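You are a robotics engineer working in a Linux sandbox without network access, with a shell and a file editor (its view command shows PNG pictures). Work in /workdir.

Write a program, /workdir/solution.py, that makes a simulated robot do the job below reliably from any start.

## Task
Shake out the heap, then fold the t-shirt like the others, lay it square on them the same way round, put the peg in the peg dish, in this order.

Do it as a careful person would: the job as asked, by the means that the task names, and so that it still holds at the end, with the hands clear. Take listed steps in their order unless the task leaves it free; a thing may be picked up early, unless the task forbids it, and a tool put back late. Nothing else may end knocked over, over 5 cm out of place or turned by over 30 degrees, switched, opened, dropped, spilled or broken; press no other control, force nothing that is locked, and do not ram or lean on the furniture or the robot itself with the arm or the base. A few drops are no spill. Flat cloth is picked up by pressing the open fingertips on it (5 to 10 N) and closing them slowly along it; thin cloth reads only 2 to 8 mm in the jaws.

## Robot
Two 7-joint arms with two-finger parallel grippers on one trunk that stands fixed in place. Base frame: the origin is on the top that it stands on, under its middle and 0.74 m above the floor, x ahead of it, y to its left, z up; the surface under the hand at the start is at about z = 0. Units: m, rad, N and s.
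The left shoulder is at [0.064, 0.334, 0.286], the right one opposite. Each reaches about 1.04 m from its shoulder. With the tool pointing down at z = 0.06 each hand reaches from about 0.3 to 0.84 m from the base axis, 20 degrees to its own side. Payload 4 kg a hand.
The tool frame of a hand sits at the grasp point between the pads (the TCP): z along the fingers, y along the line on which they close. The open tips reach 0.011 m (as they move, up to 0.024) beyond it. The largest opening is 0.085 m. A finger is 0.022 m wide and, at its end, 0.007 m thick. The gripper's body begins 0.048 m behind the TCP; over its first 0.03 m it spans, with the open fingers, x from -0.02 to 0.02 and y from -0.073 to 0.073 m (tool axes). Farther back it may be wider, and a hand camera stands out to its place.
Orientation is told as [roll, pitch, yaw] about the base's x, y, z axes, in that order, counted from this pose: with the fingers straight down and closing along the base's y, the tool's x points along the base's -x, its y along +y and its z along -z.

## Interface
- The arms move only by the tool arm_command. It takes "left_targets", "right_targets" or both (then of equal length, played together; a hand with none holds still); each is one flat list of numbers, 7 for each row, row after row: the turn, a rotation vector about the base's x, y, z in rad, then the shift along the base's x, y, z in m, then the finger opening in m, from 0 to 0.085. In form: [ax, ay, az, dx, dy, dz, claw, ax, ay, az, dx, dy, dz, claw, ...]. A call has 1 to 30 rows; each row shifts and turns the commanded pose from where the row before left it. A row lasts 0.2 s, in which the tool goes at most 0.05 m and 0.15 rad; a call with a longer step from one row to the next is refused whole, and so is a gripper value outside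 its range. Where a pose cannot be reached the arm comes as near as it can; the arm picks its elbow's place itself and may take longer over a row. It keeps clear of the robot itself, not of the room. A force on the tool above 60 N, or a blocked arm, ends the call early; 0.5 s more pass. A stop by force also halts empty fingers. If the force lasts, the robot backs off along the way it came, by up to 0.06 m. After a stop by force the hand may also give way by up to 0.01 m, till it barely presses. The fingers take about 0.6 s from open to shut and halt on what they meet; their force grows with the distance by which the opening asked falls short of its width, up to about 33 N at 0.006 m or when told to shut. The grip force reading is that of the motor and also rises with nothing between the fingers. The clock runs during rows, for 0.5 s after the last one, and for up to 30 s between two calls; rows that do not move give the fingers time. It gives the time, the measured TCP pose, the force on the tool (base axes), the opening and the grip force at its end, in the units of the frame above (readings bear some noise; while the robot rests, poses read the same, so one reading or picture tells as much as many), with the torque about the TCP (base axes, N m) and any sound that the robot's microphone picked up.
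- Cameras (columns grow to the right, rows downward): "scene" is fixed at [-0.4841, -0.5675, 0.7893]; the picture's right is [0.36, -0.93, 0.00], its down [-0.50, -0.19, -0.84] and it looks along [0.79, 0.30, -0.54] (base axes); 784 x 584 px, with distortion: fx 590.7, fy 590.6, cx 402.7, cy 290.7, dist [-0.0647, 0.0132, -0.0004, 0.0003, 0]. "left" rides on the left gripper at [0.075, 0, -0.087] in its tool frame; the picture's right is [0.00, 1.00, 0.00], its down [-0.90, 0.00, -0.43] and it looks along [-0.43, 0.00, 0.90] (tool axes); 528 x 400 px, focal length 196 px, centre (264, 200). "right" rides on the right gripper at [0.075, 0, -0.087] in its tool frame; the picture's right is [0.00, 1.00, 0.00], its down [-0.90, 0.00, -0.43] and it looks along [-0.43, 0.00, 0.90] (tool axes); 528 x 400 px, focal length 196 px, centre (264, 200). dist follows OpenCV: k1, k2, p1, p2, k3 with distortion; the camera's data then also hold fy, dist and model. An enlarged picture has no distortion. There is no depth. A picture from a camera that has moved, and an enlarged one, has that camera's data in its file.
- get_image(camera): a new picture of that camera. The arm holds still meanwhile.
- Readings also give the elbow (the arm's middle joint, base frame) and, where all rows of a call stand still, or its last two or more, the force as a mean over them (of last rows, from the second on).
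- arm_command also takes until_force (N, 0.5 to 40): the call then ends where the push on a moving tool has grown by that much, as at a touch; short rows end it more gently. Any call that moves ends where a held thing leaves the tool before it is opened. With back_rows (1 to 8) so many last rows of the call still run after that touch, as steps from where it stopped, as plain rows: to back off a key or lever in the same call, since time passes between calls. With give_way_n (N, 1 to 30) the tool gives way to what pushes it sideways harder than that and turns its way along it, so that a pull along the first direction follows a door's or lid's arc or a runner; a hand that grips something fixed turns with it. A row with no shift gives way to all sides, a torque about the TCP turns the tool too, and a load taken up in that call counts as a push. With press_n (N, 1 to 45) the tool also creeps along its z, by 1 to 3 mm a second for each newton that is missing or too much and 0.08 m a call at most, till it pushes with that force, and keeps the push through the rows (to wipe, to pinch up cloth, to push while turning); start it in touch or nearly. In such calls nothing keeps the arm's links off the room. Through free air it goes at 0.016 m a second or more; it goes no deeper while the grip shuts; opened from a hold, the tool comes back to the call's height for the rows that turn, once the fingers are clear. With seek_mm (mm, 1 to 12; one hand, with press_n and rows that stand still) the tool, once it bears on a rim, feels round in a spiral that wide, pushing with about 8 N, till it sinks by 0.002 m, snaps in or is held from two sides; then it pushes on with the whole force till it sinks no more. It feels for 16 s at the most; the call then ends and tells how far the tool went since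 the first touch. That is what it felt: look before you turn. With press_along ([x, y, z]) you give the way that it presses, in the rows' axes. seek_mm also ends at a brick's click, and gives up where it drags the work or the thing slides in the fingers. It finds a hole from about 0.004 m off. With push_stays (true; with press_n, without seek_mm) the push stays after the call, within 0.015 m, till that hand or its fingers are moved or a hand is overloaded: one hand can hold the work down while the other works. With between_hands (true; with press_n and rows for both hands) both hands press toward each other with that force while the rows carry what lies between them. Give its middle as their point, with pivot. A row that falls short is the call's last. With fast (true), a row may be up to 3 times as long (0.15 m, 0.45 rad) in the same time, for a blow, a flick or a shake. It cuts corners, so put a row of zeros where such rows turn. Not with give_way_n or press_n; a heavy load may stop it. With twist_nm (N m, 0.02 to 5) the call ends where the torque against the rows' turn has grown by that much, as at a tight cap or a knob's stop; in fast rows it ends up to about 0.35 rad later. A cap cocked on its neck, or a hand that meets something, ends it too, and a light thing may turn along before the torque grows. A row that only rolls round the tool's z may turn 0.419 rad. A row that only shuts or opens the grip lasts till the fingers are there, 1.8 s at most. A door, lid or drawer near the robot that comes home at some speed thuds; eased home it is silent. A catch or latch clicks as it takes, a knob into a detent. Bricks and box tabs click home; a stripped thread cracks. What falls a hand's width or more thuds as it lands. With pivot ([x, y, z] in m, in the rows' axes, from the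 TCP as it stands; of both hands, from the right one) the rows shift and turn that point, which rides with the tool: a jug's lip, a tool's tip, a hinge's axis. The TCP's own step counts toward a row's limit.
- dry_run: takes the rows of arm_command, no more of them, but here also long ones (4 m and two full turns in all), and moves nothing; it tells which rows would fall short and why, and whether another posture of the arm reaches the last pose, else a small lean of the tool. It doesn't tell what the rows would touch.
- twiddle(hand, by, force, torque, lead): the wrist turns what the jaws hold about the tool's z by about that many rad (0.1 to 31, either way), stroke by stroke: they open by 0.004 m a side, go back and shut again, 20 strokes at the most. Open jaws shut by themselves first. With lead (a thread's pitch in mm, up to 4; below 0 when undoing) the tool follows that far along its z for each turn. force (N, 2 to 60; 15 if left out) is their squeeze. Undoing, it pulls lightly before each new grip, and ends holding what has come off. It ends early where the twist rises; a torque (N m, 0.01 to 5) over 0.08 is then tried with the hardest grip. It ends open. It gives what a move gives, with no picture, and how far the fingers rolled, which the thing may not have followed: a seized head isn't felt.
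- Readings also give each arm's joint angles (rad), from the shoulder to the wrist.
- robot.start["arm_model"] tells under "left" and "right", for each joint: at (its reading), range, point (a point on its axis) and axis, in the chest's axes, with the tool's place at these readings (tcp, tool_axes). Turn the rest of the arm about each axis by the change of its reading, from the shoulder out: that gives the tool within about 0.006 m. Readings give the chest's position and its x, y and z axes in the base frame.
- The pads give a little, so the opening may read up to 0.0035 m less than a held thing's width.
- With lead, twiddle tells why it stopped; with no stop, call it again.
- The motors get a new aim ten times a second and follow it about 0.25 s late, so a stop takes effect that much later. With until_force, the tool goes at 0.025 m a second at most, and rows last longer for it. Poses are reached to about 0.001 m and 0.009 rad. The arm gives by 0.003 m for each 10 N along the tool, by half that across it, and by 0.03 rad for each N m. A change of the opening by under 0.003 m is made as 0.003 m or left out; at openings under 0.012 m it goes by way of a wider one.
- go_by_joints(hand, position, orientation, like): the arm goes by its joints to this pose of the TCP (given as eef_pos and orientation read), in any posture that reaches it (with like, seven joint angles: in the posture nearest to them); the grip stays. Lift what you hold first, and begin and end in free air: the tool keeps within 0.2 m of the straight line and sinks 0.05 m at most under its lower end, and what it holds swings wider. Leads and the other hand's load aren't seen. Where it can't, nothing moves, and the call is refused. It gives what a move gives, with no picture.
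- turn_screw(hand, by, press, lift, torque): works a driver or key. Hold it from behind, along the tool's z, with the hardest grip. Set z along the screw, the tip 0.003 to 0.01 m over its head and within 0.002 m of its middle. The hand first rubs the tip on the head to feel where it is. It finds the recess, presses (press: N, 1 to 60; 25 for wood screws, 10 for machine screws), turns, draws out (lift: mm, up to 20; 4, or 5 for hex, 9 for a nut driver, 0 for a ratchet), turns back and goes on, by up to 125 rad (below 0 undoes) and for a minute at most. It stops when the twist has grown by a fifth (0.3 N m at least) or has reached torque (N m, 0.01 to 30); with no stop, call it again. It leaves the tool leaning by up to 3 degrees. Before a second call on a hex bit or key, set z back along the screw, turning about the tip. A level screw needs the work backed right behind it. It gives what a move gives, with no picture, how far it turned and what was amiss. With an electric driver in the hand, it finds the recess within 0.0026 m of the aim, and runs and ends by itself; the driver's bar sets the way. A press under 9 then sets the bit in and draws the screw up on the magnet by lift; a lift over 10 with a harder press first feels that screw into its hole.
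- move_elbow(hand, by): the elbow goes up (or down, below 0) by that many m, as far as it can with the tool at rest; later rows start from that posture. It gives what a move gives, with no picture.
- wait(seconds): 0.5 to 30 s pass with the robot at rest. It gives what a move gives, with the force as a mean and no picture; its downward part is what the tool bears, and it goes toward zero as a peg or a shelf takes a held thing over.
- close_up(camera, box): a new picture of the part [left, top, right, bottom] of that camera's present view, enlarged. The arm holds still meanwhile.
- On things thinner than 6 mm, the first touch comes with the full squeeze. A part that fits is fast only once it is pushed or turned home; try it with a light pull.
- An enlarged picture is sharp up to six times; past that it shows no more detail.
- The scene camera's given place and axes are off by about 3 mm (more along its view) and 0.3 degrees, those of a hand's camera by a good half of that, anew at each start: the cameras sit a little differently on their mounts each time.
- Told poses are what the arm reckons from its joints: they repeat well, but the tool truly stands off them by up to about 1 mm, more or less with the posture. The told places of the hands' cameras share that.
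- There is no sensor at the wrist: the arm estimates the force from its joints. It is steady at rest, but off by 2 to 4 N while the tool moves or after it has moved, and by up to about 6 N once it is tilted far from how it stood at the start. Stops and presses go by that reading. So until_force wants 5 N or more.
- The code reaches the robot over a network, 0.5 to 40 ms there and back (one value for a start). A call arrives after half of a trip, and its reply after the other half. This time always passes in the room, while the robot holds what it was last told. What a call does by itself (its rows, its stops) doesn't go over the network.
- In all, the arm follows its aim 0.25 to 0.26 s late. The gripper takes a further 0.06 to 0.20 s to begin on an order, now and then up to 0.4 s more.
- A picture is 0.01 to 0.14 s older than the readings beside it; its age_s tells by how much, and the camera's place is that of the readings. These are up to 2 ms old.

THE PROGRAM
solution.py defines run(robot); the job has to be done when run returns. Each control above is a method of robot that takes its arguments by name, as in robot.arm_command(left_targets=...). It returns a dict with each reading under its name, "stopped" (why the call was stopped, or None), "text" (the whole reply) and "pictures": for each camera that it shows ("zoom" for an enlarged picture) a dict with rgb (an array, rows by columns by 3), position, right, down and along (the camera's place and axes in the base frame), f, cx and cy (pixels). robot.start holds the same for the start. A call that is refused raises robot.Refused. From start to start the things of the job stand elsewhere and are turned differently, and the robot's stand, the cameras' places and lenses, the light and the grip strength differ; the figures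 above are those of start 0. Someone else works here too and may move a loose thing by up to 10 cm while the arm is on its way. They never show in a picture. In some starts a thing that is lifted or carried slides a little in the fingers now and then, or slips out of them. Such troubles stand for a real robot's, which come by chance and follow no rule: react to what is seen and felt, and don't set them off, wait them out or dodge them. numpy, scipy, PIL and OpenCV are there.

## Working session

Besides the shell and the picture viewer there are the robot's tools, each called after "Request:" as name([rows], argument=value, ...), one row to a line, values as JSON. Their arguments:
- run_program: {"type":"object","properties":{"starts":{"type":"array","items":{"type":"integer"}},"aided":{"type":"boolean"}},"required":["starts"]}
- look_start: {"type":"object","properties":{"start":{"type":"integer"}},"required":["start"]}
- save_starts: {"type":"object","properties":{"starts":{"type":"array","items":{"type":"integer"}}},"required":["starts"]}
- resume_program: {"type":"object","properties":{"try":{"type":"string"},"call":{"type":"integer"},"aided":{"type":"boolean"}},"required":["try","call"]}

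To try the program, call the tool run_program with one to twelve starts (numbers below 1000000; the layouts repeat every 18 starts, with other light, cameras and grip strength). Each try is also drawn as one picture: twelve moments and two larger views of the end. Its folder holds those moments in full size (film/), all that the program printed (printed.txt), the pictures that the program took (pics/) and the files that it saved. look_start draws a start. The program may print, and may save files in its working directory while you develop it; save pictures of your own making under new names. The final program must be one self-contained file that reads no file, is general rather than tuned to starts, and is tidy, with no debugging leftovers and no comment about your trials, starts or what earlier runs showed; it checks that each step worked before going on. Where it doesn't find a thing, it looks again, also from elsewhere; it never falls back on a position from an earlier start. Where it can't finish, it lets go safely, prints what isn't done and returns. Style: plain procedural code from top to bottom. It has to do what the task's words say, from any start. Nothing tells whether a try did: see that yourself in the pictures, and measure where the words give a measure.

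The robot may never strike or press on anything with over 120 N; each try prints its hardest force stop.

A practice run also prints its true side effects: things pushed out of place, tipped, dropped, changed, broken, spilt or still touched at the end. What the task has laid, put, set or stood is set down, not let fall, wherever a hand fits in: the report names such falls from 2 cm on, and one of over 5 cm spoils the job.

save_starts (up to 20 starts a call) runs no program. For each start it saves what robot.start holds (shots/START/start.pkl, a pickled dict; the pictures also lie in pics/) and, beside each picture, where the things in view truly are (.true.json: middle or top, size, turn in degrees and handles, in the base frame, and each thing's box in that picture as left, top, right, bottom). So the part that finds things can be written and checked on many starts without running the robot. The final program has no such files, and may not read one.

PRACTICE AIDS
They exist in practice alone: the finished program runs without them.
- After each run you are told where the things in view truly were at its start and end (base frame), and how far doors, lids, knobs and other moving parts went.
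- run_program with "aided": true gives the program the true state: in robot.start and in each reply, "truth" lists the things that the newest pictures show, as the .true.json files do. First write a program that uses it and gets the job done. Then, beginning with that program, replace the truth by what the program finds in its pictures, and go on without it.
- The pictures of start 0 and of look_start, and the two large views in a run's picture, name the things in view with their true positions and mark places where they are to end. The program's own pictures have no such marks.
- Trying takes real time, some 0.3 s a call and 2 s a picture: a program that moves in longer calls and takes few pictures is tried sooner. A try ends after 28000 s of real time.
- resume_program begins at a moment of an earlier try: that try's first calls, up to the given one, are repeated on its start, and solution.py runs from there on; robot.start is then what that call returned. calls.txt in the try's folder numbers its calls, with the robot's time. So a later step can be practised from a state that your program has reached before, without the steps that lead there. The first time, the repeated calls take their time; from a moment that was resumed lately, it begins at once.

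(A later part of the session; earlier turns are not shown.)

```bash
cd /workdir; cat src/a_motion.py src/b_vision.py
```

```text
import cv2
import numpy as np
from scipy.ndimage import gaussian_filter1d, maximum_filter1d
from scipy.optimize import least_squares
from scipy.spatial.transform import Rotation

HANDS = ('left', 'right')
OTHER = {'left': 'right', 'right': 'left'}
SHOULDER = {'left': np.array([0.06, 0.33, 0.286]), 'right': np.array([0.06, -0.33, 0.286])}
LINKS = (0, 0, 0.4208, 0, 0.3143, 0, 0.3095)
JOINT_LIMITS = np.array([3.05, 2.2, 3.05, 2.53, 3.05, 2.04, 3.05])
ARM_RADII = np.array([0.06, 0.065, 0.07, 0.07, 0.07, 0.06] + [0.047] * 7 + [0.03, 0.02, 0.02, 0.012])
POSTS = np.concatenate([np.linspace([0, 0, 0.03], [-0.19, 0, 0.95], 10)]
                       + [np.linspace(top * [1, 1, 0.1], top, 4) for top in SHOULDER.values()])
OPEN = 0.085
ELBOW_ASIDE = {'left': -0.06, 'right': 0}

# How firmly a waypoint keeps its lean along and across the jaws' travel, and its yaw.
LOOSE, STEADY, PINCH, AIMED, FIXED = (0.1, 0.1, 0.15), (0.5, 0.25, 2), (8, 0.4, 8), (3, 3, 3), (30, 30, 30)

state = {}


class Setback(Exception):
    """A step did not work out; the job goes on from a fresh look."""


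# ---------------------------------------------------------------- arms
# A pose is [x, y, z, lean x, lean y, yaw, opening]: the hand is yawed, then its tip is leaned toward (lean x, lean y).

def unit(vector):
    return np.asarray(vector, float) / np.linalg.norm(vector)


def across(vector):
    return np.array([-vector[1], vector[0]])


def heading(vector):
    return np.arctan2(vector[1], vector[0])


def turn_of(poses):
    poses = np.reshape(poses, (-1, 7))
    lean = np.c_[poses[:, 4], -poses[:, 3], 0 * poses[:, 3]]
    return Rotation.from_rotvec(lean) * Rotation.from_rotvec(poses[:, 5:6] * [0, 0, 1])


def take_reading(reply):
    state['reply'] = reply
    for hand in HANDS:
        turn = Rotation.from_euler('xyz', reply[hand + '_orientation'])
        tip = turn.apply([0, 0, -1])
        lean = tip[:2] / np.sinc(np.arccos(np.clip(-tip[2], -1, 1)) / np.pi)
        yaw = (Rotation.from_rotvec([lean[1], -lean[0], 0]).inv() * turn).as_rotvec()[2]
        yaw += 2 * np.pi * np.round((state[hand][5] - yaw) / (2 * np.pi))
        state[hand] = np.r_[reply[hand + '_eef_pos'], lean, yaw, state[hand][6]]


def arm_frames(hand, joints):
    """Joint points, joint axes, tool point and tool axes for a batch of joint angles."""
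    side = 1 if hand == 'left' else -1
    x, y, z = np.eye(3)[:, None] + np.zeros((len(joints), 3))
    point = SHOULDER[hand] + 0 * x
    signs = np.array([-side, 1, side, 1, side, 1, side])
    cos, sin = np.cos(joints * signs).T[..., None], np.sin(joints * signs).T[..., None]
    points, axes = [], []
    for i in range(7):
        points.append(point)
        if i % 2:
            axes.append(y)
            x, z = cos[i] * x - sin[i] * z, cos[i] * z + sin[i] * x
        else:
            axes.append(signs[i] * z)
            x, y = cos[i] * x + sin[i] * y, cos[i] * y - sin[i] * x
            point = point + LINKS[i] * z
    return np.stack(points, 1), np.stack(axes, 1), point, np.stack([-x, -y, z], 2)


def arm_spheres(hand, joints, opening):
    points, _, tcp, tool = arm_frames(hand, joints)
    shoulder, elbow, wrist = points[:, 1], points[:, 3], points[:, 5]
    spheres = [shoulder + (elbow - shoulder) * k for k in (0.3, 0.48, 0.6, 0.72, 0.85, 1)]
    spheres += [elbow + (wrist - elbow) * k for k in (0.25, 0.5, 0.75, 1)]
    spheres += [tcp + tool @ np.array(k) for k in ([0, 0, -0.24], [0, 0, -0.17], [0, 0, -0.1], [0.08, 0, -0.1])]
    spheres += [tcp - 0.055 * tool[..., 2] + k * (0.025 + 0.35 * opening[:, None]) * tool[..., 1] for k in (-1, 1)]
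    return np.stack(spheres + [tcp], 1)


def follow(hand, paths):
    """Joint angles with which the arm follows each of a batch of pose paths, moving its joints least."""
    goals = turn_of(paths).as_matrix().reshape(paths.shape[:2] + (3, 3)) * [-1, 1, -1]
    joints = np.tile(state['reply'][hand + '_joint angles'], (len(paths), 1))
    offset = arm_frames(hand, joints[:1])[2] - state[hand][:3]
    course = []
    for k in list(range(paths.shape[1])) + [-1]:
        points, axes, tcp, tool = arm_frames(hand, joints)
        spin = goals[:, k] @ tool.transpose(0, 2, 1)
        spin = spin[:, [2, 0, 1], [1, 2, 0]] - spin[:, [1, 2, 0], [2, 0, 1]]
        error = np.concatenate([paths[:, k, :3] + offset - tcp, 0.15 * spin], 1)
        jacobian = np.concatenate([np.cross(axes, tcp[:, None] - points), 0.3 * axes], 2)
        normal = jacobian.transpose(0, 2, 1) @ jacobian + 3e-4 * np.eye(6)
        joints = joints + (jacobian @ np.linalg.solve(normal, error[..., None]))[..., 0]
        course.append(joints)
    return np.stack(course[:-2] + course[-1:], 1)


def room_clearance(spheres):
    """Gap between each sphere of an arm and the shelf, the neighbouring bench, the walls and the table."""
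    wall, edge = state['corner']
    gaps = [wall + np.interp(spheres[..., 2], [0.05, 0.4], [0.012, -0.02]) - spheres[..., 0],
            spheres[..., 1] - edge + 1.36, spheres[..., 2] + 0.03]
    for low, high in (([wall - 0.365, edge - 0.255, 0.36], [2, 2, 0.38]), ([wall - 0.35, edge - 0.24, 0.38], [2, 2, 0.47]),
                      ([wall - 0.15, edge - 0.24, 0.27], [2, 2, 0.36]), ([wall - 0.5, edge + 0.02, 0], [2, 2, 0.2])):
        outside = np.maximum(low - spheres, spheres - high)
        gaps.append(np.linalg.norm(np.maximum(outside, 0), axis=-1) + np.minimum(outside.max(-1), 0))
    return np.min(gaps, 0) - ARM_RADII


def nearest(spheres, others):
    squares = np.square(others).sum(-1)[:, None] - 2 * spheres @ others.transpose(0, 2, 1)
    return np.sqrt(squares.min(-1) + np.square(spheres).sum(-1) + 1e-9)


def wrists_of(hand, poses):
    """Where the wrist stands from its shoulder."""
    return poses[..., :3] + LINKS[6] * turn_of(poses).apply([0, 0, 1]).reshape(poses.shape[:-1] + (3,)) - SHOULDER[hand]


def strain(hand, paths, others):
    """Residuals that grow where paths come near limits, singular postures, the room or the other arm."""
    joints = follow(hand, paths)
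    count, steps = joints.shape[:2]
    spheres = arm_spheres(hand, joints.reshape(-1, 7), paths[..., 6].ravel()).reshape(count, steps, -1, 3)
    wrist = wrists_of(hand, paths)
    span = np.linalg.norm(wrist, axis=-1)
    arm_gap = nearest(spheres, others) - ARM_RADII
    post_gap = (nearest(spheres, POSTS[None]) - ARM_RADII)[..., 4:]
    excess = [40 * (span - 0.715), 40 * (0.27 - span), 4 * (np.abs(joints) - JOINT_LIMITS + 0.15),
              1.0 * (0.45 - joints[..., 5]), 3 * (0.18 - np.linalg.norm(wrist[..., :2], axis=-1)),
              2 * (np.linalg.norm(paths[..., 3:5], axis=-1) - 1.6), 30 * (0.035 - room_clearance(spheres)),
              30 * (0.09 - arm_gap), 30 * (0.08 - post_gap)]
    motion = np.diff(joints, axis=1, prepend=np.tile(state['reply'][hand + '_joint angles'], (count, 1, 1)))
    outward = wrist[:, -1, :2] / np.linalg.norm(wrist[:, -1, :2], axis=1, keepdims=True)
    elbow = spheres[:, -1, 5, :2] - SHOULDER[hand][:2]
    posture = [2.5 * (outward[:, 0] * elbow[:, 1] - outward[:, 1] * elbow[:, 0] - ELBOW_ASIDE[hand])]
    parts = [np.maximum(part, 0) for part in excess] + [0.8 * motion] + posture
    return np.concatenate([part.reshape(count, -1) for part in parts], 1), spheres


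def plan(hand, knots, firmness, samples, others):
    """Choose lean and yaw at the knots, as near the wanted ones as the arm and the room allow."""
    places = np.concatenate([k + np.arange(1, n + 1) / n for k, n in enumerate(samples)])
    blend = np.maximum(1 - np.abs(places[:, None] - np.arange(len(knots))), 0)
    cos, sin = np.cos(knots[1:, 5]), np.sin(knots[1:, 5])

    def changed(changes):
        trial = np.tile(knots, (len(changes), 1, 1))
        trial[:, 1:, 3:6] += changes.reshape(len(changes), -1, 3)
        return trial

    def residuals(changes):
        x, y, yaw = changes.reshape(len(changes), -1, 3).transpose(2, 0, 1)
        wanted = np.stack([cos * y - sin * x, cos * x + sin * y, yaw], -1) * firmness
        return np.c_[strain(hand, blend @ changed(changes), others)[0], wanted.reshape(len(changes), -1)]

    def slopes(change):
        values = residuals(change + np.r_[np.zeros((1, len(change))), 0.01 * np.eye(len(change))])
        return (values[1:] - values[0]).T / 0.01

    share = np.where(firmness[:, 1] < 1, np.clip(0.35 + 1.3 * (knots[1:, 2] - 0.3), 0.35, 1), 0)
    leans = [(0, 0, 0)] + [(r * np.cos(a), r * np.sin(a), 0) for r in (0.7, 1.3) for a in np.arange(10) * np.pi / 5]
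    outward = (knots[1:, :3] - SHOULDER[hand]) * [1, 1, 0]
    reaching = np.arange(0, 1.5, 0.05)[:, None, None] * outward / np.linalg.norm(outward, axis=1, keepdims=True)
    spans = np.linalg.norm(wrists_of(hand, changed(reaching)[:, 1:]), axis=-1)
    reaching = reaching[np.argmin(np.maximum(spans, 0.7), axis=0), np.arange(len(outward))]
    guesses = np.array([(np.outer(share, lean) + reaching).ravel() for lean in leans])
    guess = guesses[np.argmin(np.square(residuals(guesses)).sum(1))]
    best = least_squares(lambda change: residuals(change[None])[0], guess, slopes, max_nfev=14, ftol=0.01).x
    knots = changed(best[None])[0]
    return knots, strain(hand, (blend @ knots)[None], others)[1][0]


def to(point=None, z=None, yaw=None, lean=(0, 0), grip=None, firm=LOOSE):
    """A waypoint; what is left out stays as it was at the waypoint before."""
    pose = np.full(7, np.nan)
    if point is not None:
        pose[:len(point)] = point
    for index, value in ((2, z), (slice(3, 5), lean), (5, yaw), (6, grip)):
        if value is not None:
            pose[index] = value
    return pose, firm


def route(left=None, right=None, speed=0.5):
    """Poses, one for each row, that lead the hands through their waypoints together."""
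    wishes = {hand: points for hand, points in (('right', right), ('left', left)) if points}
    knots = {}
    for hand, points in wishes.items():
        knots[hand] = [state[hand]]
        for pose, _ in points:
            knots[hand].append(np.where(np.isnan(pose), knots[hand][-1], pose))
        knots[hand] = np.array(knots[hand])

    def longest(columns):
        return np.max([np.linalg.norm(np.diff(k[:, columns], axis=0), axis=1) for k in knots.values()], 0)

    samples = np.ceil(np.maximum(longest(slice(0, 3)) / 0.06, longest(slice(5, 6)) / 0.3) + 1.01).astype(int)
    bodies = {hand: arm_spheres(hand, np.array([state['reply'][hand + '_joint angles']]), state[hand][6:])
              for hand in HANDS}
    order = list(wishes)
    if len(order) == 2:
        bodies['left'] = bodies['left'] * 0 + SHOULDER['left']
        order.append('right')
    wanted = dict(knots)
    for step, hand in enumerate(order):
        if step == 2 and (nearest(bodies['left'], bodies['right']) - ARM_RADII).min() > 0.085:
            break
        firmness = np.array([firm for _, firm in wishes[hand]], float)
        knots[hand], bodies[hand] = plan(hand, wanted[hand], firmness, samples, bodies[OTHER[hand]])
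    for hand in wishes:
        if room_clearance(bodies[hand]).min() < min(0.003, room_clearance(bodies[hand][0]).min() - 0.003):
            raise Setback(f'the {hand} arm has no clear way')
    counts = np.maximum(longest(slice(0, 3)) / (0.2 * np.array(speed)), longest(slice(3, 6)) / 0.3)
    counts = np.maximum(np.ceil(counts - 0.05), 1).astype(int)
    return {hand: np.concatenate([np.linspace(k[i], k[i + 1], n + 1)[1:] for i, n in enumerate(counts)])
            for hand, k in knots.items()}


def extend(paths, shifts, grips=None):
    """Append rows that shift all the hands alike and may change their opening."""
    longer = {}
    for hand, path in paths.items():
        rows = np.tile(path[-1], (len(shifts), 1))
        rows[:, :3] += np.cumsum(shifts, axis=0)
        if grips is not None:
            rows[:, 6] = grips
        longer[hand] = np.r_[path, rows]
    return longer


def staying(*hands):
    return {hand: state[hand][None] for hand in hands}


def play(paths, **options):
    """Run the poses on the robot; a call that ends early is a setback."""
    length = len(next(iter(paths.values())))
    for first in range(0, length, 30):
        for hand, path in paths.items():
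            poses = np.r_[[path[first - 1] if first else state[hand]], path[first:first + 30]]
            turns = (turn_of(poses[1:]) * turn_of(poses[:-1]).inv()).as_rotvec()
            options[hand + '_targets'] = np.c_[turns, np.diff(poses[:, :3], axis=0), poses[1:, 6]].ravel().tolist()
            state[hand] = poses[-1]
        goals = {hand: state[hand][:3] for hand in paths}
        take_reading(state['robot'].arm_command(fast='press_n' not in options, **options))
        if state['reply']['stopped']:
            raise Setback(state['reply']['stopped'])
        if any(np.linalg.norm(state[hand][:3] - goal) > 0.025 for hand, goal in goals.items()):
            raise Setback('a hand fell short')


def move(left=None, right=None, speed=0.5):
    play(route(left, right, speed))


def take_posture(hand, waypoint, like):
    """Go to a waypoint by the joints, so that the elbow ends on a chosen side."""
    pose = waypoint[0]
    state[hand][5] = pose[5]
    angles = turn_of(pose)[0].as_euler('xyz').tolist()
    take_reading(state['robot'].go_by_joints(hand=hand, position=pose[:3].tolist(), orientation=angles, like=like))


def holds(hand):
    return state[hand][6] == 0 and state['reply'][hand + '_grip_width'] > 0.0007


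def check_holds(*hands):
    for hand in hands:
        if not holds(hand):
            raise Setback(f'the {hand} hand has no cloth')


def jaw_yaw(hand, point, direction, wanted=None):
    """The yaw that makes the jaws travel along a direction and keeps the wrist far from its stops."""
    if wanted is None:
        wanted = heading(np.asarray(point)[:2] - SHOULDER[hand][:2]) + np.pi - 0.5 * (hand == 'left')
    yaw = heading(direction) + np.pi / 2
    return yaw + np.pi * np.round((wanted - yaw) / np.pi)


# ---------------------------------------------------------------- pictures
# Plans are pictures redrawn as seen from straight above: columns run along x, rows along y.

CELL = 0.002
PLAN_ORIGIN = np.array([-0.25, -1.0])
PLAN_SIZE = (550, 800)
PLAN_X, PLAN_Y = np.meshgrid(*(PLAN_ORIGIN[k] + CELL * np.arange(PLAN_SIZE[k]) for k in (0, 1)))


def camera_matrix(picture):
    right, down, along = (np.array(picture[key]) for key in ('right', 'down', 'along'))
    return np.array([picture['f'] * right + (picture['cx'] - 0.5) * along,
                     picture['f'] * down + (picture['cy'] - 0.5) * along, along])


def project(picture, points):
    pixels = (np.asarray(points) - picture['position']) @ camera_matrix(picture).T
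    return pixels[..., :2] / np.maximum(pixels[..., 2:], 1e-3)


def table_grey(picture):
    pixels = picture['rgb'][::6, ::6].reshape(-1, 3).astype(np.float32)
    greys = pixels[(pixels.min(1) > 50) & (np.ptp(pixels, axis=1) < 0.27 * pixels.max(1))]
    return np.median(greys, axis=0) if len(greys) > 100 else np.full(3, 130, np.float32)


def plan_view(picture, z):
    cells = np.array([[CELL, 0, 0], [0, CELL, 0], np.r_[PLAN_ORIGIN, z] - picture['position']]).T
    warp = camera_matrix(picture) @ cells
    rgb = cv2.GaussianBlur(picture['rgb'] * (130 / picture.get('grey', table_grey(picture))), (0, 0), 0.7)
    rgb = cv2.warpPerspective(rgb, warp, PLAN_SIZE, flags=cv2.INTER_LINEAR | cv2.WARP_INVERSE_MAP)
    rgb[warp[2, 0] * np.arange(PLAN_SIZE[0]) + warp[2, 1] * np.arange(PLAN_SIZE[1])[:, None] + warp[2, 2] < 0.01] = 0
    return rgb


def photograph(hand):
    return state['robot'].get_image(camera=hand)['pictures'][hand]


def enlarge(hand, picture, points):
    """A sharper picture of the part of the view that holds the points of the table."""
    pixels = project(picture, np.c_[points, np.zeros(len(points))])
    size = np.array(picture['rgb'].shape[1::-1])
    half = size * np.clip(((np.ptp(pixels, axis=0) + 24) / size).max(), 0.18, 1) / 2
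    middle = np.clip((pixels.min(0) + pixels.max(0)) / 2, half, size - half)
    box = np.r_[middle - half, middle + half].round().astype(int).tolist()
    return dict(state['robot'].close_up(camera=hand, box=box)['pictures']['zoom'], grey=table_grey(picture))


def colour_mask(rgb, colour):
    red, green, blue = cv2.split(rgb)
    total = red + green + blue + 30
    if colour == 'blue':
        return (blue - red > 0.1 * total) & (blue > green)
    if colour == 'green':
        return (green - red > 0.08 * total) & (green > blue)
    if colour == 'red':
        return (red - green > 0.13 * total) & (green - blue < 0.08 * total)
    return (green - blue > 0.1 * total) & (red > green)


def grown(mask, cells):
    return cv2.dilate(mask.astype(np.uint8), np.ones((2 * cells + 1,) * 2, np.uint8)) > 0


def largest_blob(mask):
    """The largest patch of a mask, with its holes filled."""
    mask = cv2.morphologyEx(mask.astype(np.uint8), cv2.MORPH_OPEN, np.ones((3, 3), np.uint8))
    outlines = cv2.findContours(mask, cv2.RETR_EXTERNAL, cv2.CHAIN_APPROX_NONE)[0]
    blob = np.zeros_like(mask)
    if outlines:
        cv2.drawContours(blob, [max(outlines, key=cv2.contourArea)], -1, 1, -1)
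    return blob > 0


def points_of(mask):
    return np.c_[PLAN_X[mask], PLAN_Y[mask]]


def box_of(points):
    """Middle, long axis, length and width of the smallest rectangle round the points."""
    corners = cv2.boxPoints(cv2.minAreaRect((1000 * points).astype(np.float32))).astype(float) / 1000
    long, short = sorted((corners[1] - corners[0], corners[2] - corners[1]), key=np.linalg.norm, reverse=True)
    return corners.mean(0), unit(long), np.linalg.norm(long), np.linalg.norm(short)


def end_of(cloth, direction, radius=0.045):
    """The middle of the cloth that lies farthest in a direction."""
    return cloth[np.linalg.norm(cloth - cloth[np.argmax(cloth @ direction)], axis=1) < radius].mean(0)


def outline_of(mask):
    """The border of a patch, anticlockwise, with a point every cell's width."""
    border = max(cv2.findContours(mask.astype(np.uint8), cv2.RETR_EXTERNAL, cv2.CHAIN_APPROX_NONE)[0], key=len)
    border = gaussian_filter1d(border[::-1, 0] * CELL + PLAN_ORIGIN, 1.5, axis=0, mode='wrap')
    run = np.r_[0, np.cumsum(np.linalg.norm(np.diff(border, axis=0), axis=1))]
    return np.stack([np.interp(np.arange(0, run[-1], CELL), run, column) for column in border.T], 1)


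def turns_of(border, steps):
    """How much a border turns outward within so many steps either way."""
    before, after = border - np.roll(border, steps, 0), np.roll(border, -steps, 0) - border
    return np.arctan2(before[:, 0] * after[:, 1] - before[:, 1] * after[:, 0], (before * after).sum(1))


def corners_of(border, steps, least):
    turn = turns_of(border, steps)
    return np.flatnonzero((turn > least) & (turn >= maximum_filter1d(turn, 2 * steps + 1, mode='wrap')))


def find_room_corner(picture):
    """Where the green mat of the next bench meets the back wall; the shelf and the side wall are reckoned from it."""
    mat = points_of(largest_blob(colour_mask(plan_view(picture, 0), 'green')))
    if len(mat) < 500:
        return None
    edge = np.percentile(mat[:, 1], 0.5) - 0.005
    return np.array([mat[mat[:, 1] < edge + 0.025, 0].max(), edge])


# ---------------------------------------------------------------- reading the shirt
# Places on the shirt are [down, sideways] from the middle between the two tips of its collar.

SHIRT_LENGTH, BODY_HALF, SLEEVE_REACH = 0.68, 0.238, 0.355
FOLDED_HALF, FOLDED_LENGTH, PILE_TOP = 0.14, 0.36, 0.043
SHOULDER_LINE, HEM_LINE, INSET = 0.158, 0.148, 0.014


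def on_table(collar, places):
    middle, down = collar
    return middle + np.asarray(places) @ np.array([down, across(down)])


def on_shirt(collar, points):
    middle, down = collar
    return (points - middle) @ np.array([down, across(down)]).T


def find_collar(border):
    """The shallow arc between two sharp tips: its middle and the way down the shirt, or None."""
    best, collar = 1.15, None
    tips, sharp, wide = corners_of(border, 6, 0.5), turns_of(border, 6), turns_of(border, 22)
    for first in tips:
        for last in tips:
            steps = (last - first) % len(border)
            width = np.linalg.norm(border[last] - border[first])
            if not (60 < steps < 100 and width > 0.11):
                continue
            guess = (border[first] + border[last]) / 2, across(unit(border[last] - border[first]))
            down, sideways = on_shirt(guess, np.roll(border, -first, 0)[:steps + 1]).T
            arc = 1 - (2 * sideways / width) ** 2
            depth = down @ arc / (arc @ arc)
            excess = [np.std(down - depth * arc) / 0.005, abs(steps * CELL - 0.154) / 0.02, 1 - depth / 0.014,
                      (0.95 - sharp[[first, last]].min()) / 0.35, (wide[[first, last]].max() - 1.2) / 0.3]
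            misfit = np.linalg.norm(np.maximum(excess, 0))
            if misfit < best:
                best, collar = misfit, guess
    return collar


def neckline_depth(picture, collar, side):
    """How much darker than its surroundings the seam of the front neckline is on one side."""
    blue = cv2.GaussianBlur(picture['rgb'][..., 2].astype(np.float32), (0, 0), 0.6)
    share, depths = np.linspace(0.35, 0.8, 40), []
    for drop in np.arange(0.08, 0.126, 0.005):
        sideways = side * (0.088 * share + np.arange(-0.02, 0.0205, 0.001)[:, None])
        points = on_table(collar, np.dstack([drop * (1 - share ** 2) + 0 * sideways, sideways]))
        pixels = project(picture, np.dstack([points, 0 * sideways + 0.005])).astype(np.float32)
        levels = np.log(cv2.remap(blue, pixels[..., 0], pixels[..., 1], cv2.INTER_LINEAR) + 1)
        depths.append(np.percentile((levels[:-12] + levels[12:]) / 2 - levels[6:-6], 25, axis=1).max())
    return max(depths)


def find_hem_corner(border, collar):
    """The corner of the hem on the side nearer the robot, as an index into the border; or None."""
    best, found = 1, None
    for index in corners_of(border, 12, 0.8):
        down, sideways = on_shirt(collar, border[index])
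        longer = np.hypot(down, sideways) - np.hypot(SHIRT_LENGTH, BODY_HALF)
        askew = np.arctan2(-sideways, down) - np.arctan2(BODY_HALF, SHIRT_LENGTH)
        misfit = np.hypot((longer + 0.03) / 0.085, (askew - 0.05) / 0.28)
        if misfit < best:
            best, found = misfit, index
    return found


def square_hem(border, collar, index):
    """Where the line to pinch meets a hem that lies flat and single from its corner, or None."""
    hem = np.roll(border, -index, 0)
    seam = hem[::-1]
    along_hem, along_seam = unit(hem[80] - hem[10]), unit(seam[120] - seam[10])
    crooked = np.abs((hem[10:80] - hem[10]) @ across(along_hem)).max()
    if crooked > 0.012 or abs(along_hem @ along_seam) > 0.22 or along_seam @ collar[1] > -0.97:
        return None
    inward = np.abs((hem[:80] - seam[25:120].mean(0)) @ across(along_seam))
    return hem[np.argmin(np.abs(inward - BODY_HALF + HEM_LINE))] + INSET * along_seam


def shoulder_spot(border, collar, sideways):
    """Just inside the upper edge of the shoulder or sleeve, so far from the shirt's middle; or None."""
    places = on_shirt(collar, border)
    near = places[(np.abs(places[:, 1] - sideways) < 0.006) & (places[:, 0] < 0.6 * abs(sideways))]
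    return on_table(collar, [near[:, 0].min() + INSET + 0.004, sideways]) if len(near) else None


def find_loose_corner(border, cloth):
    """On a shirt drawn out by two far ends: the loose corner of the hem and the way from it along the hem, or None."""
    best, found = 0.6, None
    for side in (1, -1):
        end = end_of(cloth, [0.5, side])
        walk = np.roll(border, -np.argmin(np.linalg.norm(border - end - [0, 0.03 * side], axis=1)), axis=0)[::side]
        reach = np.linalg.norm(walk - end, axis=1)
        first = np.argmax(reach > 0.17)
        for k in range(first + 60, min(first + 220, len(walk) - 15)):
            way = unit(walk[first] - walk[k])
            crooked = np.abs((walk[first:k] - walk[k]) @ across(way)).max()
            turn = np.arccos(np.clip(unit(walk[k - 14] - walk[k]) @ unit(walk[k] - walk[k + 14]), -1, 1))
            score = turn - 25 * crooked - 6 * max(abs(reach[k] - 0.43) - 0.03, 0)
            if score > best and way[0] > 0.3 and way[1] * side > 0.25:
                best, found = score, (walk[k], unit(walk[k - 50] - walk[k - 4]))
    return found


def folded_shape(border, collar):
    """For a shirt with both sides folded in: its axis and length, and how far it is off a neat band."""
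    down, sideways = on_shirt(collar, border).T
    length = np.percentile(down[np.abs(sideways) < 0.1], 90)
    edges = [(down > 0.08) & (down < length - 0.04) & (side * sideways > 0) for side in (1, -1)]
    if length < 0.25 or min(edge.sum() for edge in edges) < 40:
        return collar, length, 1
    slope, offset = np.mean([np.polyfit(down[edge], sideways[edge], 1) for edge in edges], 0)
    axis = on_table(collar, [0, offset]), unit(collar[1] + slope * across(collar[1]))
    down, sideways = on_shirt(axis, border).T
    flaw = max(np.abs(np.abs(sideways[edges[0] | edges[1]]) - FOLDED_HALF).max(), abs(offset), -down.min())
    return axis, np.median(down[(np.abs(sideways) < 0.11) & (down > 0.15)]), flaw


def edges_at(axis, border, down):
    """How far sideways the two edges of a folded shirt lie, so far down from its collar."""
    places = on_shirt(axis, border)
    sideways = places[np.abs(places[:, 0] - down) < 0.015, 1]
    return np.array([sideways.min(), sideways.max()])


def stack_mask(picture, z):
    """The patch of cloth on the tray."""
    return largest_blob(colour_mask(plan_view(picture, z), 'blue') & (PLAN_Y < SHOULDER['right'][1] - 0.04))


def find_logo(picture, z, mask):
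    logo = points_of(largest_blob(colour_mask(plan_view(picture, z), 'yellow') & grown(mask, 8)))
    return logo.mean(0) if len(logo) > 150 else None


def find_pile(picture):
    """The folded shirts beside the right arm: their axis and length. The logo tells which way they lie."""
    mask = stack_mask(picture, PILE_TOP - 0.008)
    logo = find_logo(picture, PILE_TOP, mask)
    if mask.sum() * CELL ** 2 < 0.06 or logo is None:
        raise Setback('the pile is not in sight')
    middle, down, length, _ = box_of(points_of(mask))
    down = down * np.sign((logo - middle) @ across(down))
    return (middle - down * length / 2, down), length


def find_peg_and_dish(picture):
    """The boxes round the red peg and the yellow dish; None for one that is not seen whole."""
    boxes = []
    for colour, z, least, most in (('red', 0.012, 0.06, 0.1), ('yellow', 0.028, 0.11, 0.16)):
        points = points_of(largest_blob(colour_mask(plan_view(picture, z), colour) & (PLAN_Y < work_middle())))
        box = box_of(points) if len(points) > 100 else None
        boxes.append(box if box and least < box[2] < most else None)
    return boxes


def lies_in(peg, dish):
    ends = on_shirt(dish[:2], on_table(peg[:2], [[-peg[2] / 2, 0], [peg[2] / 2, 0]]))
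    return (np.abs(ends) < np.array(dish[2:]) / 2).all()
```

```bash
cd /workdir; cat src/c_unfold.py src/d_fold.py
```

```text
# ---------------------------------------------------------------- handling cloth

def shelf_edge():
    return state['corner'][1] - 0.255


def work_middle():
    """The y of the middle of the free table between the shelf and the tray."""
    return state['corner'][1] - 0.58


def parked(hand):
    if hand == 'left':
        return to([0.19, min(shelf_edge() - 0.11, 0.12), 0.38], yaw=2.0, lean=(-0.25, 0.2), grip=OPEN, firm=STEADY)
    return to([0.3, -0.6, 0.4], yaw=2.4, grip=OPEN, firm=STEADY)


def settle_left_elbow():
    """Swing the elbow of the parked left arm back to the side away from the shelf, if it has drifted."""
    least = 1.35 if state['corner'][0] < 0.71 else 0.3
    if not least < state['reply']['left_joint angles'][0] < 2.15:
        take_posture('left', parked('left'), [1.74, 0.26, 0.97, 1.49, -0.24, 1.83, 0.36])


def beside_shelf(point):
    """Where a hand can come down or go up on its way to or from a point of the table."""
    return [point[0], min(point[1], shelf_edge() - 0.1)]


def shirt_mask(picture, z=0.005):
    wall, edge = state['corner']
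    rgb = plan_view(picture, z)
    beside_pile = (PLAN_Y > edge - 0.92) | (PLAN_X > wall - 0.33)
    cloth = colour_mask(rgb, 'blue') & beside_pile | grown(colour_mask(rgb, 'yellow'), 1) & (PLAN_Y > edge - 0.92)
    return largest_blob(cloth & (PLAN_Y < edge) & (PLAN_X > wall - 0.8))


def rising(hand):
    x, y, z = state[hand][:3]
    return to(beside_shelf([x, y]), z=max(z, 0.16), lean=None)


def overview():
    """Look down on the free table with the right hand's camera."""
    view = to([0.33, work_middle(), 0.5], yaw=np.pi, lean=(0.14, 0), grip=OPEN, firm=AIMED)
    move(left=[rising('left'), parked('left')], right=[rising('right'), view], speed=0.7)
    settle_left_elbow()
    return photograph('right')


def tip_reach(opening):
    """How far the fingertips stand beyond the TCP."""
    return 0.0571 * np.sqrt(1 - ((opening / 2 - 0.005) / 0.0571) ** 2) - 0.0328


def pinch(spots, opening=0.06, floor=0.0, leans=None):
    """Press the open fingertips on flat cloth and close them slowly along it. spots: hand -> (point, yaw)."""
    points = {}
    for hand, (point, yaw) in spots.items():
        lean, firmness = (leans[hand], AIMED) if leans else ((0, 0), STEADY)
        points[hand] = [to(beside_shelf(point), z=floor + 0.15, yaw=yaw, lean=lean, grip=opening, firm=firmness),
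                        to(point, z=floor + 0.06, lean=lean, firm=PINCH), to(z=floor + 0.035, lean=lean, firm=PINCH)]
    paths = extend(route(speed=[0.7, 0.4, 0.15], **points), np.zeros((3, 3)))
    for path in paths.values():
        lean = np.linalg.norm(path[-1, 3:5])
        path[-3:, 2] = floor + tip_reach(opening) * np.cos(lean) + 0.011 * np.sin(lean) + np.array([0.004, 0, 0])
    play(paths)
    grips = np.r_[np.arange(opening - 0.012, 0.011, -0.012), 0, 0, 0, 0]
    rises = np.diff(tip_reach(np.r_[opening, opening, grips[:-1]]))
    rises[-4:] = [0.0006, -0.0012, 0.0012, 0.0012]
    paths = extend(staying(*spots), np.outer(rises, [0, 0, 1]), grips)
    try:
        play(paths)
    except Setback:  # the robot may take the easing of the fingertips for a lost grip
        reached = max(state['reply'][hand + '_grip_width'] for hand in spots)
        play({hand: path[path[:, 6] < reached] for hand, path in paths.items()})
    check_holds(*spots)


def let_go(*hands):
    paths = extend(staying(*hands), np.outer([0.001, 0.001, 0.001], [0, 0, 1]), 0.05)
    for hand, path in paths.items():
        back = turn_of(path[-1]).apply([0, 0, 0.025])[0]
        paths[hand] = extend({hand: path}, [back, back])[hand]
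    play(paths)


def shaken(paths, times=2):
    return extend(paths, np.outer([0, -0.09] + [0.09, -0.09] * times + [0.05, 0.04, 0], [0, 0, 1]))


def take_heap():
    """Take the crumpled shirt by its top with the right hand."""
    for height in (0.095, 0.05, 0):
        cloth = points_of(shirt_mask(overview(), 0.05))
        if len(cloth) < 1000:
            raise Setback('the shirt is not in sight')
        point = cloth[np.argmin(np.linalg.norm(cloth - cloth.mean(0), axis=1))]
        yaw = jaw_yaw('right', point, across(point - SHOULDER['right'][:2]))
        if height == 0:
            return pinch({'right': (point, yaw)})
        paths = route(right=[to(point, z=0.2, yaw=yaw, firm=STEADY), to(z=height, firm=PINCH)], speed=[0.7, 0.3])
        play(extend(paths, np.outer([0, 0.001, 0.001, 0.001, 0.001], [0, 0, 1]), [OPEN, 0, 0, 0, 0]))
        if holds('right'):
            return


def take_lowest_tip(hand, longest):
    """Shake the shirt from one hand, trail its lowest end on the table and pinch that with the other hand.

    Returns the length of the cloth between the two grips."""
    free, side, middle = OTHER[hand], 1 if hand == 'left' else -1, work_middle()
    start = np.array([0.47, middle - 0.13 * side])
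    end = np.array([0.27, middle + 0.22]) if hand == 'left' else np.array([0.36, middle - 0.27])
    way = unit(end - start)
    yaw = heading(start - SHOULDER[hand][:2]) + np.pi
    halfway = (np.array(beside_shelf(state[hand])) + start) / 2
    waypoints = {hand: [rising(hand), to(halfway, z=0.45, yaw=yaw), to(start, z=longest + 0.1)],
                 free: [rising(free), parked(free), parked(free)]}
    paths = route(speed=0.55, **waypoints)
    shake = shaken({hand: paths[hand]})[hand]
    play({hand: shake, free: extend(paths, np.zeros((len(shake) - len(paths[free]), 3)))[free]})
    check_holds(hand)
    if free == 'left':
        settle_left_elbow()
    low = longest - np.linalg.norm(end - start)
    view = start + 0.05 * way + 0.1 * unit(SHOULDER[free][:2] - start)
    outward = unit(view - SHOULDER[free][:2])
    view = to(view, z=0.36, yaw=heading(outward) + np.pi, lean=0.3 * outward, firm=STEADY)
    waypoints = {hand: [to(z=longest), to((start + end) / 2, z=(longest + low) / 2), to(end, z=low, firm=(1, 1, 2))],
                 free: [parked(free), parked(free), view]}
    move(speed=[0.25, 0.35, 0.35], **waypoints)
    while True:
        cloth = points_of(shirt_mask(photograph(free)))
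        behind = (end - cloth) @ way
        if len(cloth) > 200 and behind.max() > 0.13:
            break
        if state[hand][2] < 0.1:
            raise Setback('no end of the shirt trails on the table')
        end = end + 0.06 * way
        move(speed=0.3, **{hand: [to(end, z=max(state[hand][2] - 0.17, 0.06), lean=None, firm=STEADY)]})
    tip = end_of(cloth, -way)
    length = state[hand][2] + np.linalg.norm(tip - end)
    pinch({free: (tip, jaw_yaw(free, tip, across(way)))})
    return length


def carry(span, stations, speed, raised=(0, 0)):
    """Poses that take the edge held between the hands, kept along y, through stations of the left hand.

    Off the table, each hand may be raised by its own amount."""
    turned = state['right'][5] + np.pi / 2 - heading(state['left'] - state['right'])
    yaws = {'left': np.pi / 2, 'right': np.pi / 2 if turned < np.pi + 0.4 else 1.5 * np.pi}
    waypoints = {}
    for hand, offset, extra in zip(HANDS, (0, span), raised):
        waypoints[hand] = [to([x, y - offset, z + extra * (z > 0.035)], yaw=yaws[hand], firm=LOOSE if z > 0.1 else STEADY)
                           for x, y, z in stations]
        if state['left'][2] < 0.1:
            waypoints[hand].insert(0, rising(hand))
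    return route(speed=speed, **waypoints)


def lay_out(span, depth, raised=(0, 0)):
    """Shake the shirt stretched between the hands and draw it out over the table, away from the robot."""
    far = min(state['corner'][0] - 0.08, 0.61)
    near = max(far - depth - 0.02, 0.14)
    tucked = max(depth + near - far, 0)
    high = shelf_edge() - (0.02 if not raised[0] and depth > 0.45 else 0.04)
    low = max(work_middle() - 0.28 + span, high)
    hanging = [(0.26, high - 0.04, depth * 0.7 + 0.1), (near + tucked + 0.01, high, depth + 0.1)]
    play(shaken(carry(span, hanging, 0.45, raised), 1))
    check_holds(*HANDS)
    top = near + depth - tucked
    stations = [(near + tucked, high, depth + 0.01), (near, high, depth - tucked), (top - 0.2, high, 0.2),
                (far - 0.02, (low + 2 * high) / 3, 0.04), (far, low, 0.03)]
    play(carry(span, stations, 0.3, raised))
    check_holds(*HANDS)
    let_go(*HANDS)


def draw_out(hand, longest):
    """Change hands to the lowest tip till the grips lie far apart, then lay the shirt out between them."""
    for attempt in range(4):
        length = take_lowest_tip(hand, longest)
        if longest > 0.7 and length > 0.66:
            break
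        let_go(hand)
        hand, longest = OTHER[hand], 0.78
    lay_out(min(length - 0.04, 0.69), 0.37)


def pinch_pair(first, second, opening=0.06):
    """Pinch two spots, the jaws travelling across the line between them; returns the hand at the first."""
    hands = HANDS if first[1] > second[1] else HANDS[::-1]
    pinch({hand: (spot, jaw_yaw(hand, spot, across(first - second))) for hand, spot in zip(hands, (first, second))},
          opening)
    return hands[0]


def lay_open(spot, other, span, beyond):
    """Lift the shirt by two spots of one side and lay it out again, which turns it over.

    If the first spot lies beyond the fold line, its hand is raised by as much, so that the shirt hangs square."""
    first = pinch_pair(spot, other)
    raised = [(BODY_HALF - FOLDED_HALF) * (beyond and hand == first) for hand in HANDS]
    lay_out(span, FOLDED_HALF + SLEEVE_REACH, raised)


def begin(robot):
    state.update(robot=robot, corner=np.array([0.63, 0.42]))
    for hand in HANDS:
        state[hand] = np.array([0, 0, 0, 0, 0, 1.0, OPEN])
    take_reading(robot.start)
    corner = find_room_corner(robot.start['pictures']['left'])
    move(left=[to([0.36, 0.0, 0.36], yaw=np.pi / 2, firm=AIMED)], right=[to([0.36, -0.5, 0.36], yaw=2.2, firm=STEADY)], speed=0.7)
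    if corner is None:
        corner = find_room_corner(photograph('left'))
    if corner is not None:
        state['corner'] = corner


# ---------------------------------------------------------------- folding and stacking

CARRY_YAW = {'left': np.pi / 2 + 0.15, 'right': np.pi / 2}
GRIP_DOWN, GRIP_SPAN = 0.068, 0.228


def sweep_off(way, hands=HANDS):
    """Open the jaws a little and sweep the pinched tufts flat before leaving them."""
    shifts = np.c_[np.outer([0.01, 0.04, 0.04], way), [0.003, 0.017, 0.05]]
    paths = route(speed=[0.018, 0.085, 0.17],
                  **{hand: [to(state[hand][:3] + shift, lean=None, firm=(2, 1, 4)) for shift in shifts] for hand in hands})
    for path in paths.values():
        path[:, 6] = 0.03
    play(paths)


def fold_sides(shoulder, hem):
    """Hang the shirt from one fold line and lay it down in a zigzag, so that both sides go under it."""
    pinch_pair(shoulder, hem, 0.05)
    span = np.linalg.norm(shoulder - hem)
    width, depth = 2 * FOLDED_HALF, FOLDED_HALF + SLEEVE_REACH
    far, y = min(state['corner'][0] - 0.085, 0.6), shelf_edge() - 0.03
    start = far - (depth - width)
    raised, early = [((0, -0.035), 0), ((0.025, -0.035), 0), ((0.02, -0.035), 0.1)][START % 3]
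    play(shaken(carry(span, [(start - 0.08 - early, y - 0.02, 0.35), (start - 0.04 - early, y - 0.01, depth + 0.08)], 0.35), 0))
    check_holds(*HANDS)
    stations = [(start - 0.03 - early, y - 0.01, depth + 0.03), (start + 0.065, y - 0.005, depth - 0.065),
                (far - 0.02, y, width + 0.02), (far - 0.02, y, width - 0.01)]
    play(carry(span, stations, 0.25, raised))
    stations = [(far - 0.15, y, 0.205), (far - 0.24, y + 0.01, 0.105), (far - width + 0.005, y + 0.02, 0.032)]
    play(carry(span, stations, 0.25))
    check_holds(*HANDS)
    sweep_off([-1, 0])


def fold_in_half(axis, length, border):
    """Lift the band by the line of its last fold and carry that over the hem, which rolls the lower half under."""
    line = length / 2 + 0.014
    sides = dict(zip(HANDS, edges_at(axis, border, line) + [INSET, -INSET]))
    pinch({hand: (on_table(axis, [line, sides[hand]]), heading(axis[1]) + 1.5 * np.pi) for hand in HANDS}, 0.05)
    stations = [(0.26, 0.14), (0.06, 0.205), (0.26, 0.215), (0.43, 0.17), (0.56, 0.08), (0.615, 0.04)]
    move(speed=0.3, **{hand: [to(on_table(axis, [down, sides[hand]]), z=z, firm=(0.6, 1, 4)) for down, z in stations]
                       for hand in HANDS})
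    check_holds(*HANDS)
    sweep_off(axis[1])


def by_fingertips(paths):
    """Shift poses so that the pinched cloth, not the TCP, follows them where the hands lean."""
    return {hand: path + np.c_[turn_of(path).apply([0, 0, 0.016]) - [0, 0, 0.016], np.zeros((len(path), 4))]
            for hand, path in paths.items()}


def abreast(stations, speed, leans, firm=(1, 1, 2)):
    """Poses that take the line between the hands through stations: its middle and the way that it faces."""
    return by_fingertips(route(speed=speed, **{
        hand: [to([x - side * np.sin(angle), y + side * np.cos(angle), z],
                  yaw=angle + CARRY_YAW[hand], lean=lean, firm=firm) for x, y, z, angle in stations]
        for hand, side, lean in zip(HANDS, (GRIP_SPAN / 2, -GRIP_SPAN / 2), leans)}))


def lift_folded(axis):
    """Take the folded shirt by its shoulders and the hem under them, and turn it to face the robot."""
    facing = heading(-axis[1])
    spots = {hand: (on_table(axis, [GRIP_DOWN, side * GRIP_SPAN / 2]), facing + CARRY_YAW[hand])
             for hand, side in zip(HANDS, (-1, 1))}
    pinch(spots, 0.065, 0.002, leans={'left': (0.4, 0.06), 'right': (0, 0)})
    x, y = on_table(axis, [GRIP_DOWN, 0])
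    stations = [(x, y - 0.04, 0.16, facing), (x - 0.01, y - 0.12, 0.3, 1.2), (0.42, y - 0.2, 0.38, 0.6)]
    play(abreast(stations, 0.3, [(0.3, -0.2), (0.1, 0)]))
    check_holds(*HANDS)


def lay_on_pile(pile):
    """Swing the hanging shirt back over the pile, let it down there and draw it forward, past its place."""
    facing = heading(-pile[1])
    rear = pile[0][0] - np.interp(pile[0][1], [-0.65, -0.57], [0.09, 0.15])

    def stations(places):
        return [(*on_table(pile, [down, 0]), z, facing) for down, z in places]

    leans = [(-0.3, -1.15), (0, -0.1)]
    play(abreast([(0.36, pile[0][1] + 0.14, 0.38, 0)] + stations([(rear - 0.16, 0.38), (rear, 0.38)]), 0.3, leans))
    check_holds(*HANDS)
    places = [(rear - 0.16, 0.38), (rear - 0.16, 0.38), (rear, 0.38), (rear, 0.33), (rear - 0.03, 0.22), (rear - 0.07, 0.16)]
    play(abreast(stations(places), [0.4, 1, 0.4, 1, 1, 1], [state[hand][3:5] for hand in HANDS], (0.5, 1, 2)))
    play(abreast(stations([(0.02, PILE_TOP + 0.052)]), 0.15, [(0.07, -0.45), (0, 0)]))
    sweep_off(-pile[1])


def drag_on_pile(point, shift):
    """Pinch the edge of the shirt that lies on the pile and draw the shirt along by it."""
    way = unit(shift)
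    pinch({'right': (point, jaw_yaw('right', point, way, 2.2))}, 0.05, PILE_TOP + 0.002)
    move(right=[to(z=state['right'][2] + 0.008, lean=None, firm=PINCH), to(point + shift, lean=None, firm=(2, 1, 4))], speed=0.1)
    sweep_off(way, ['right'])
```

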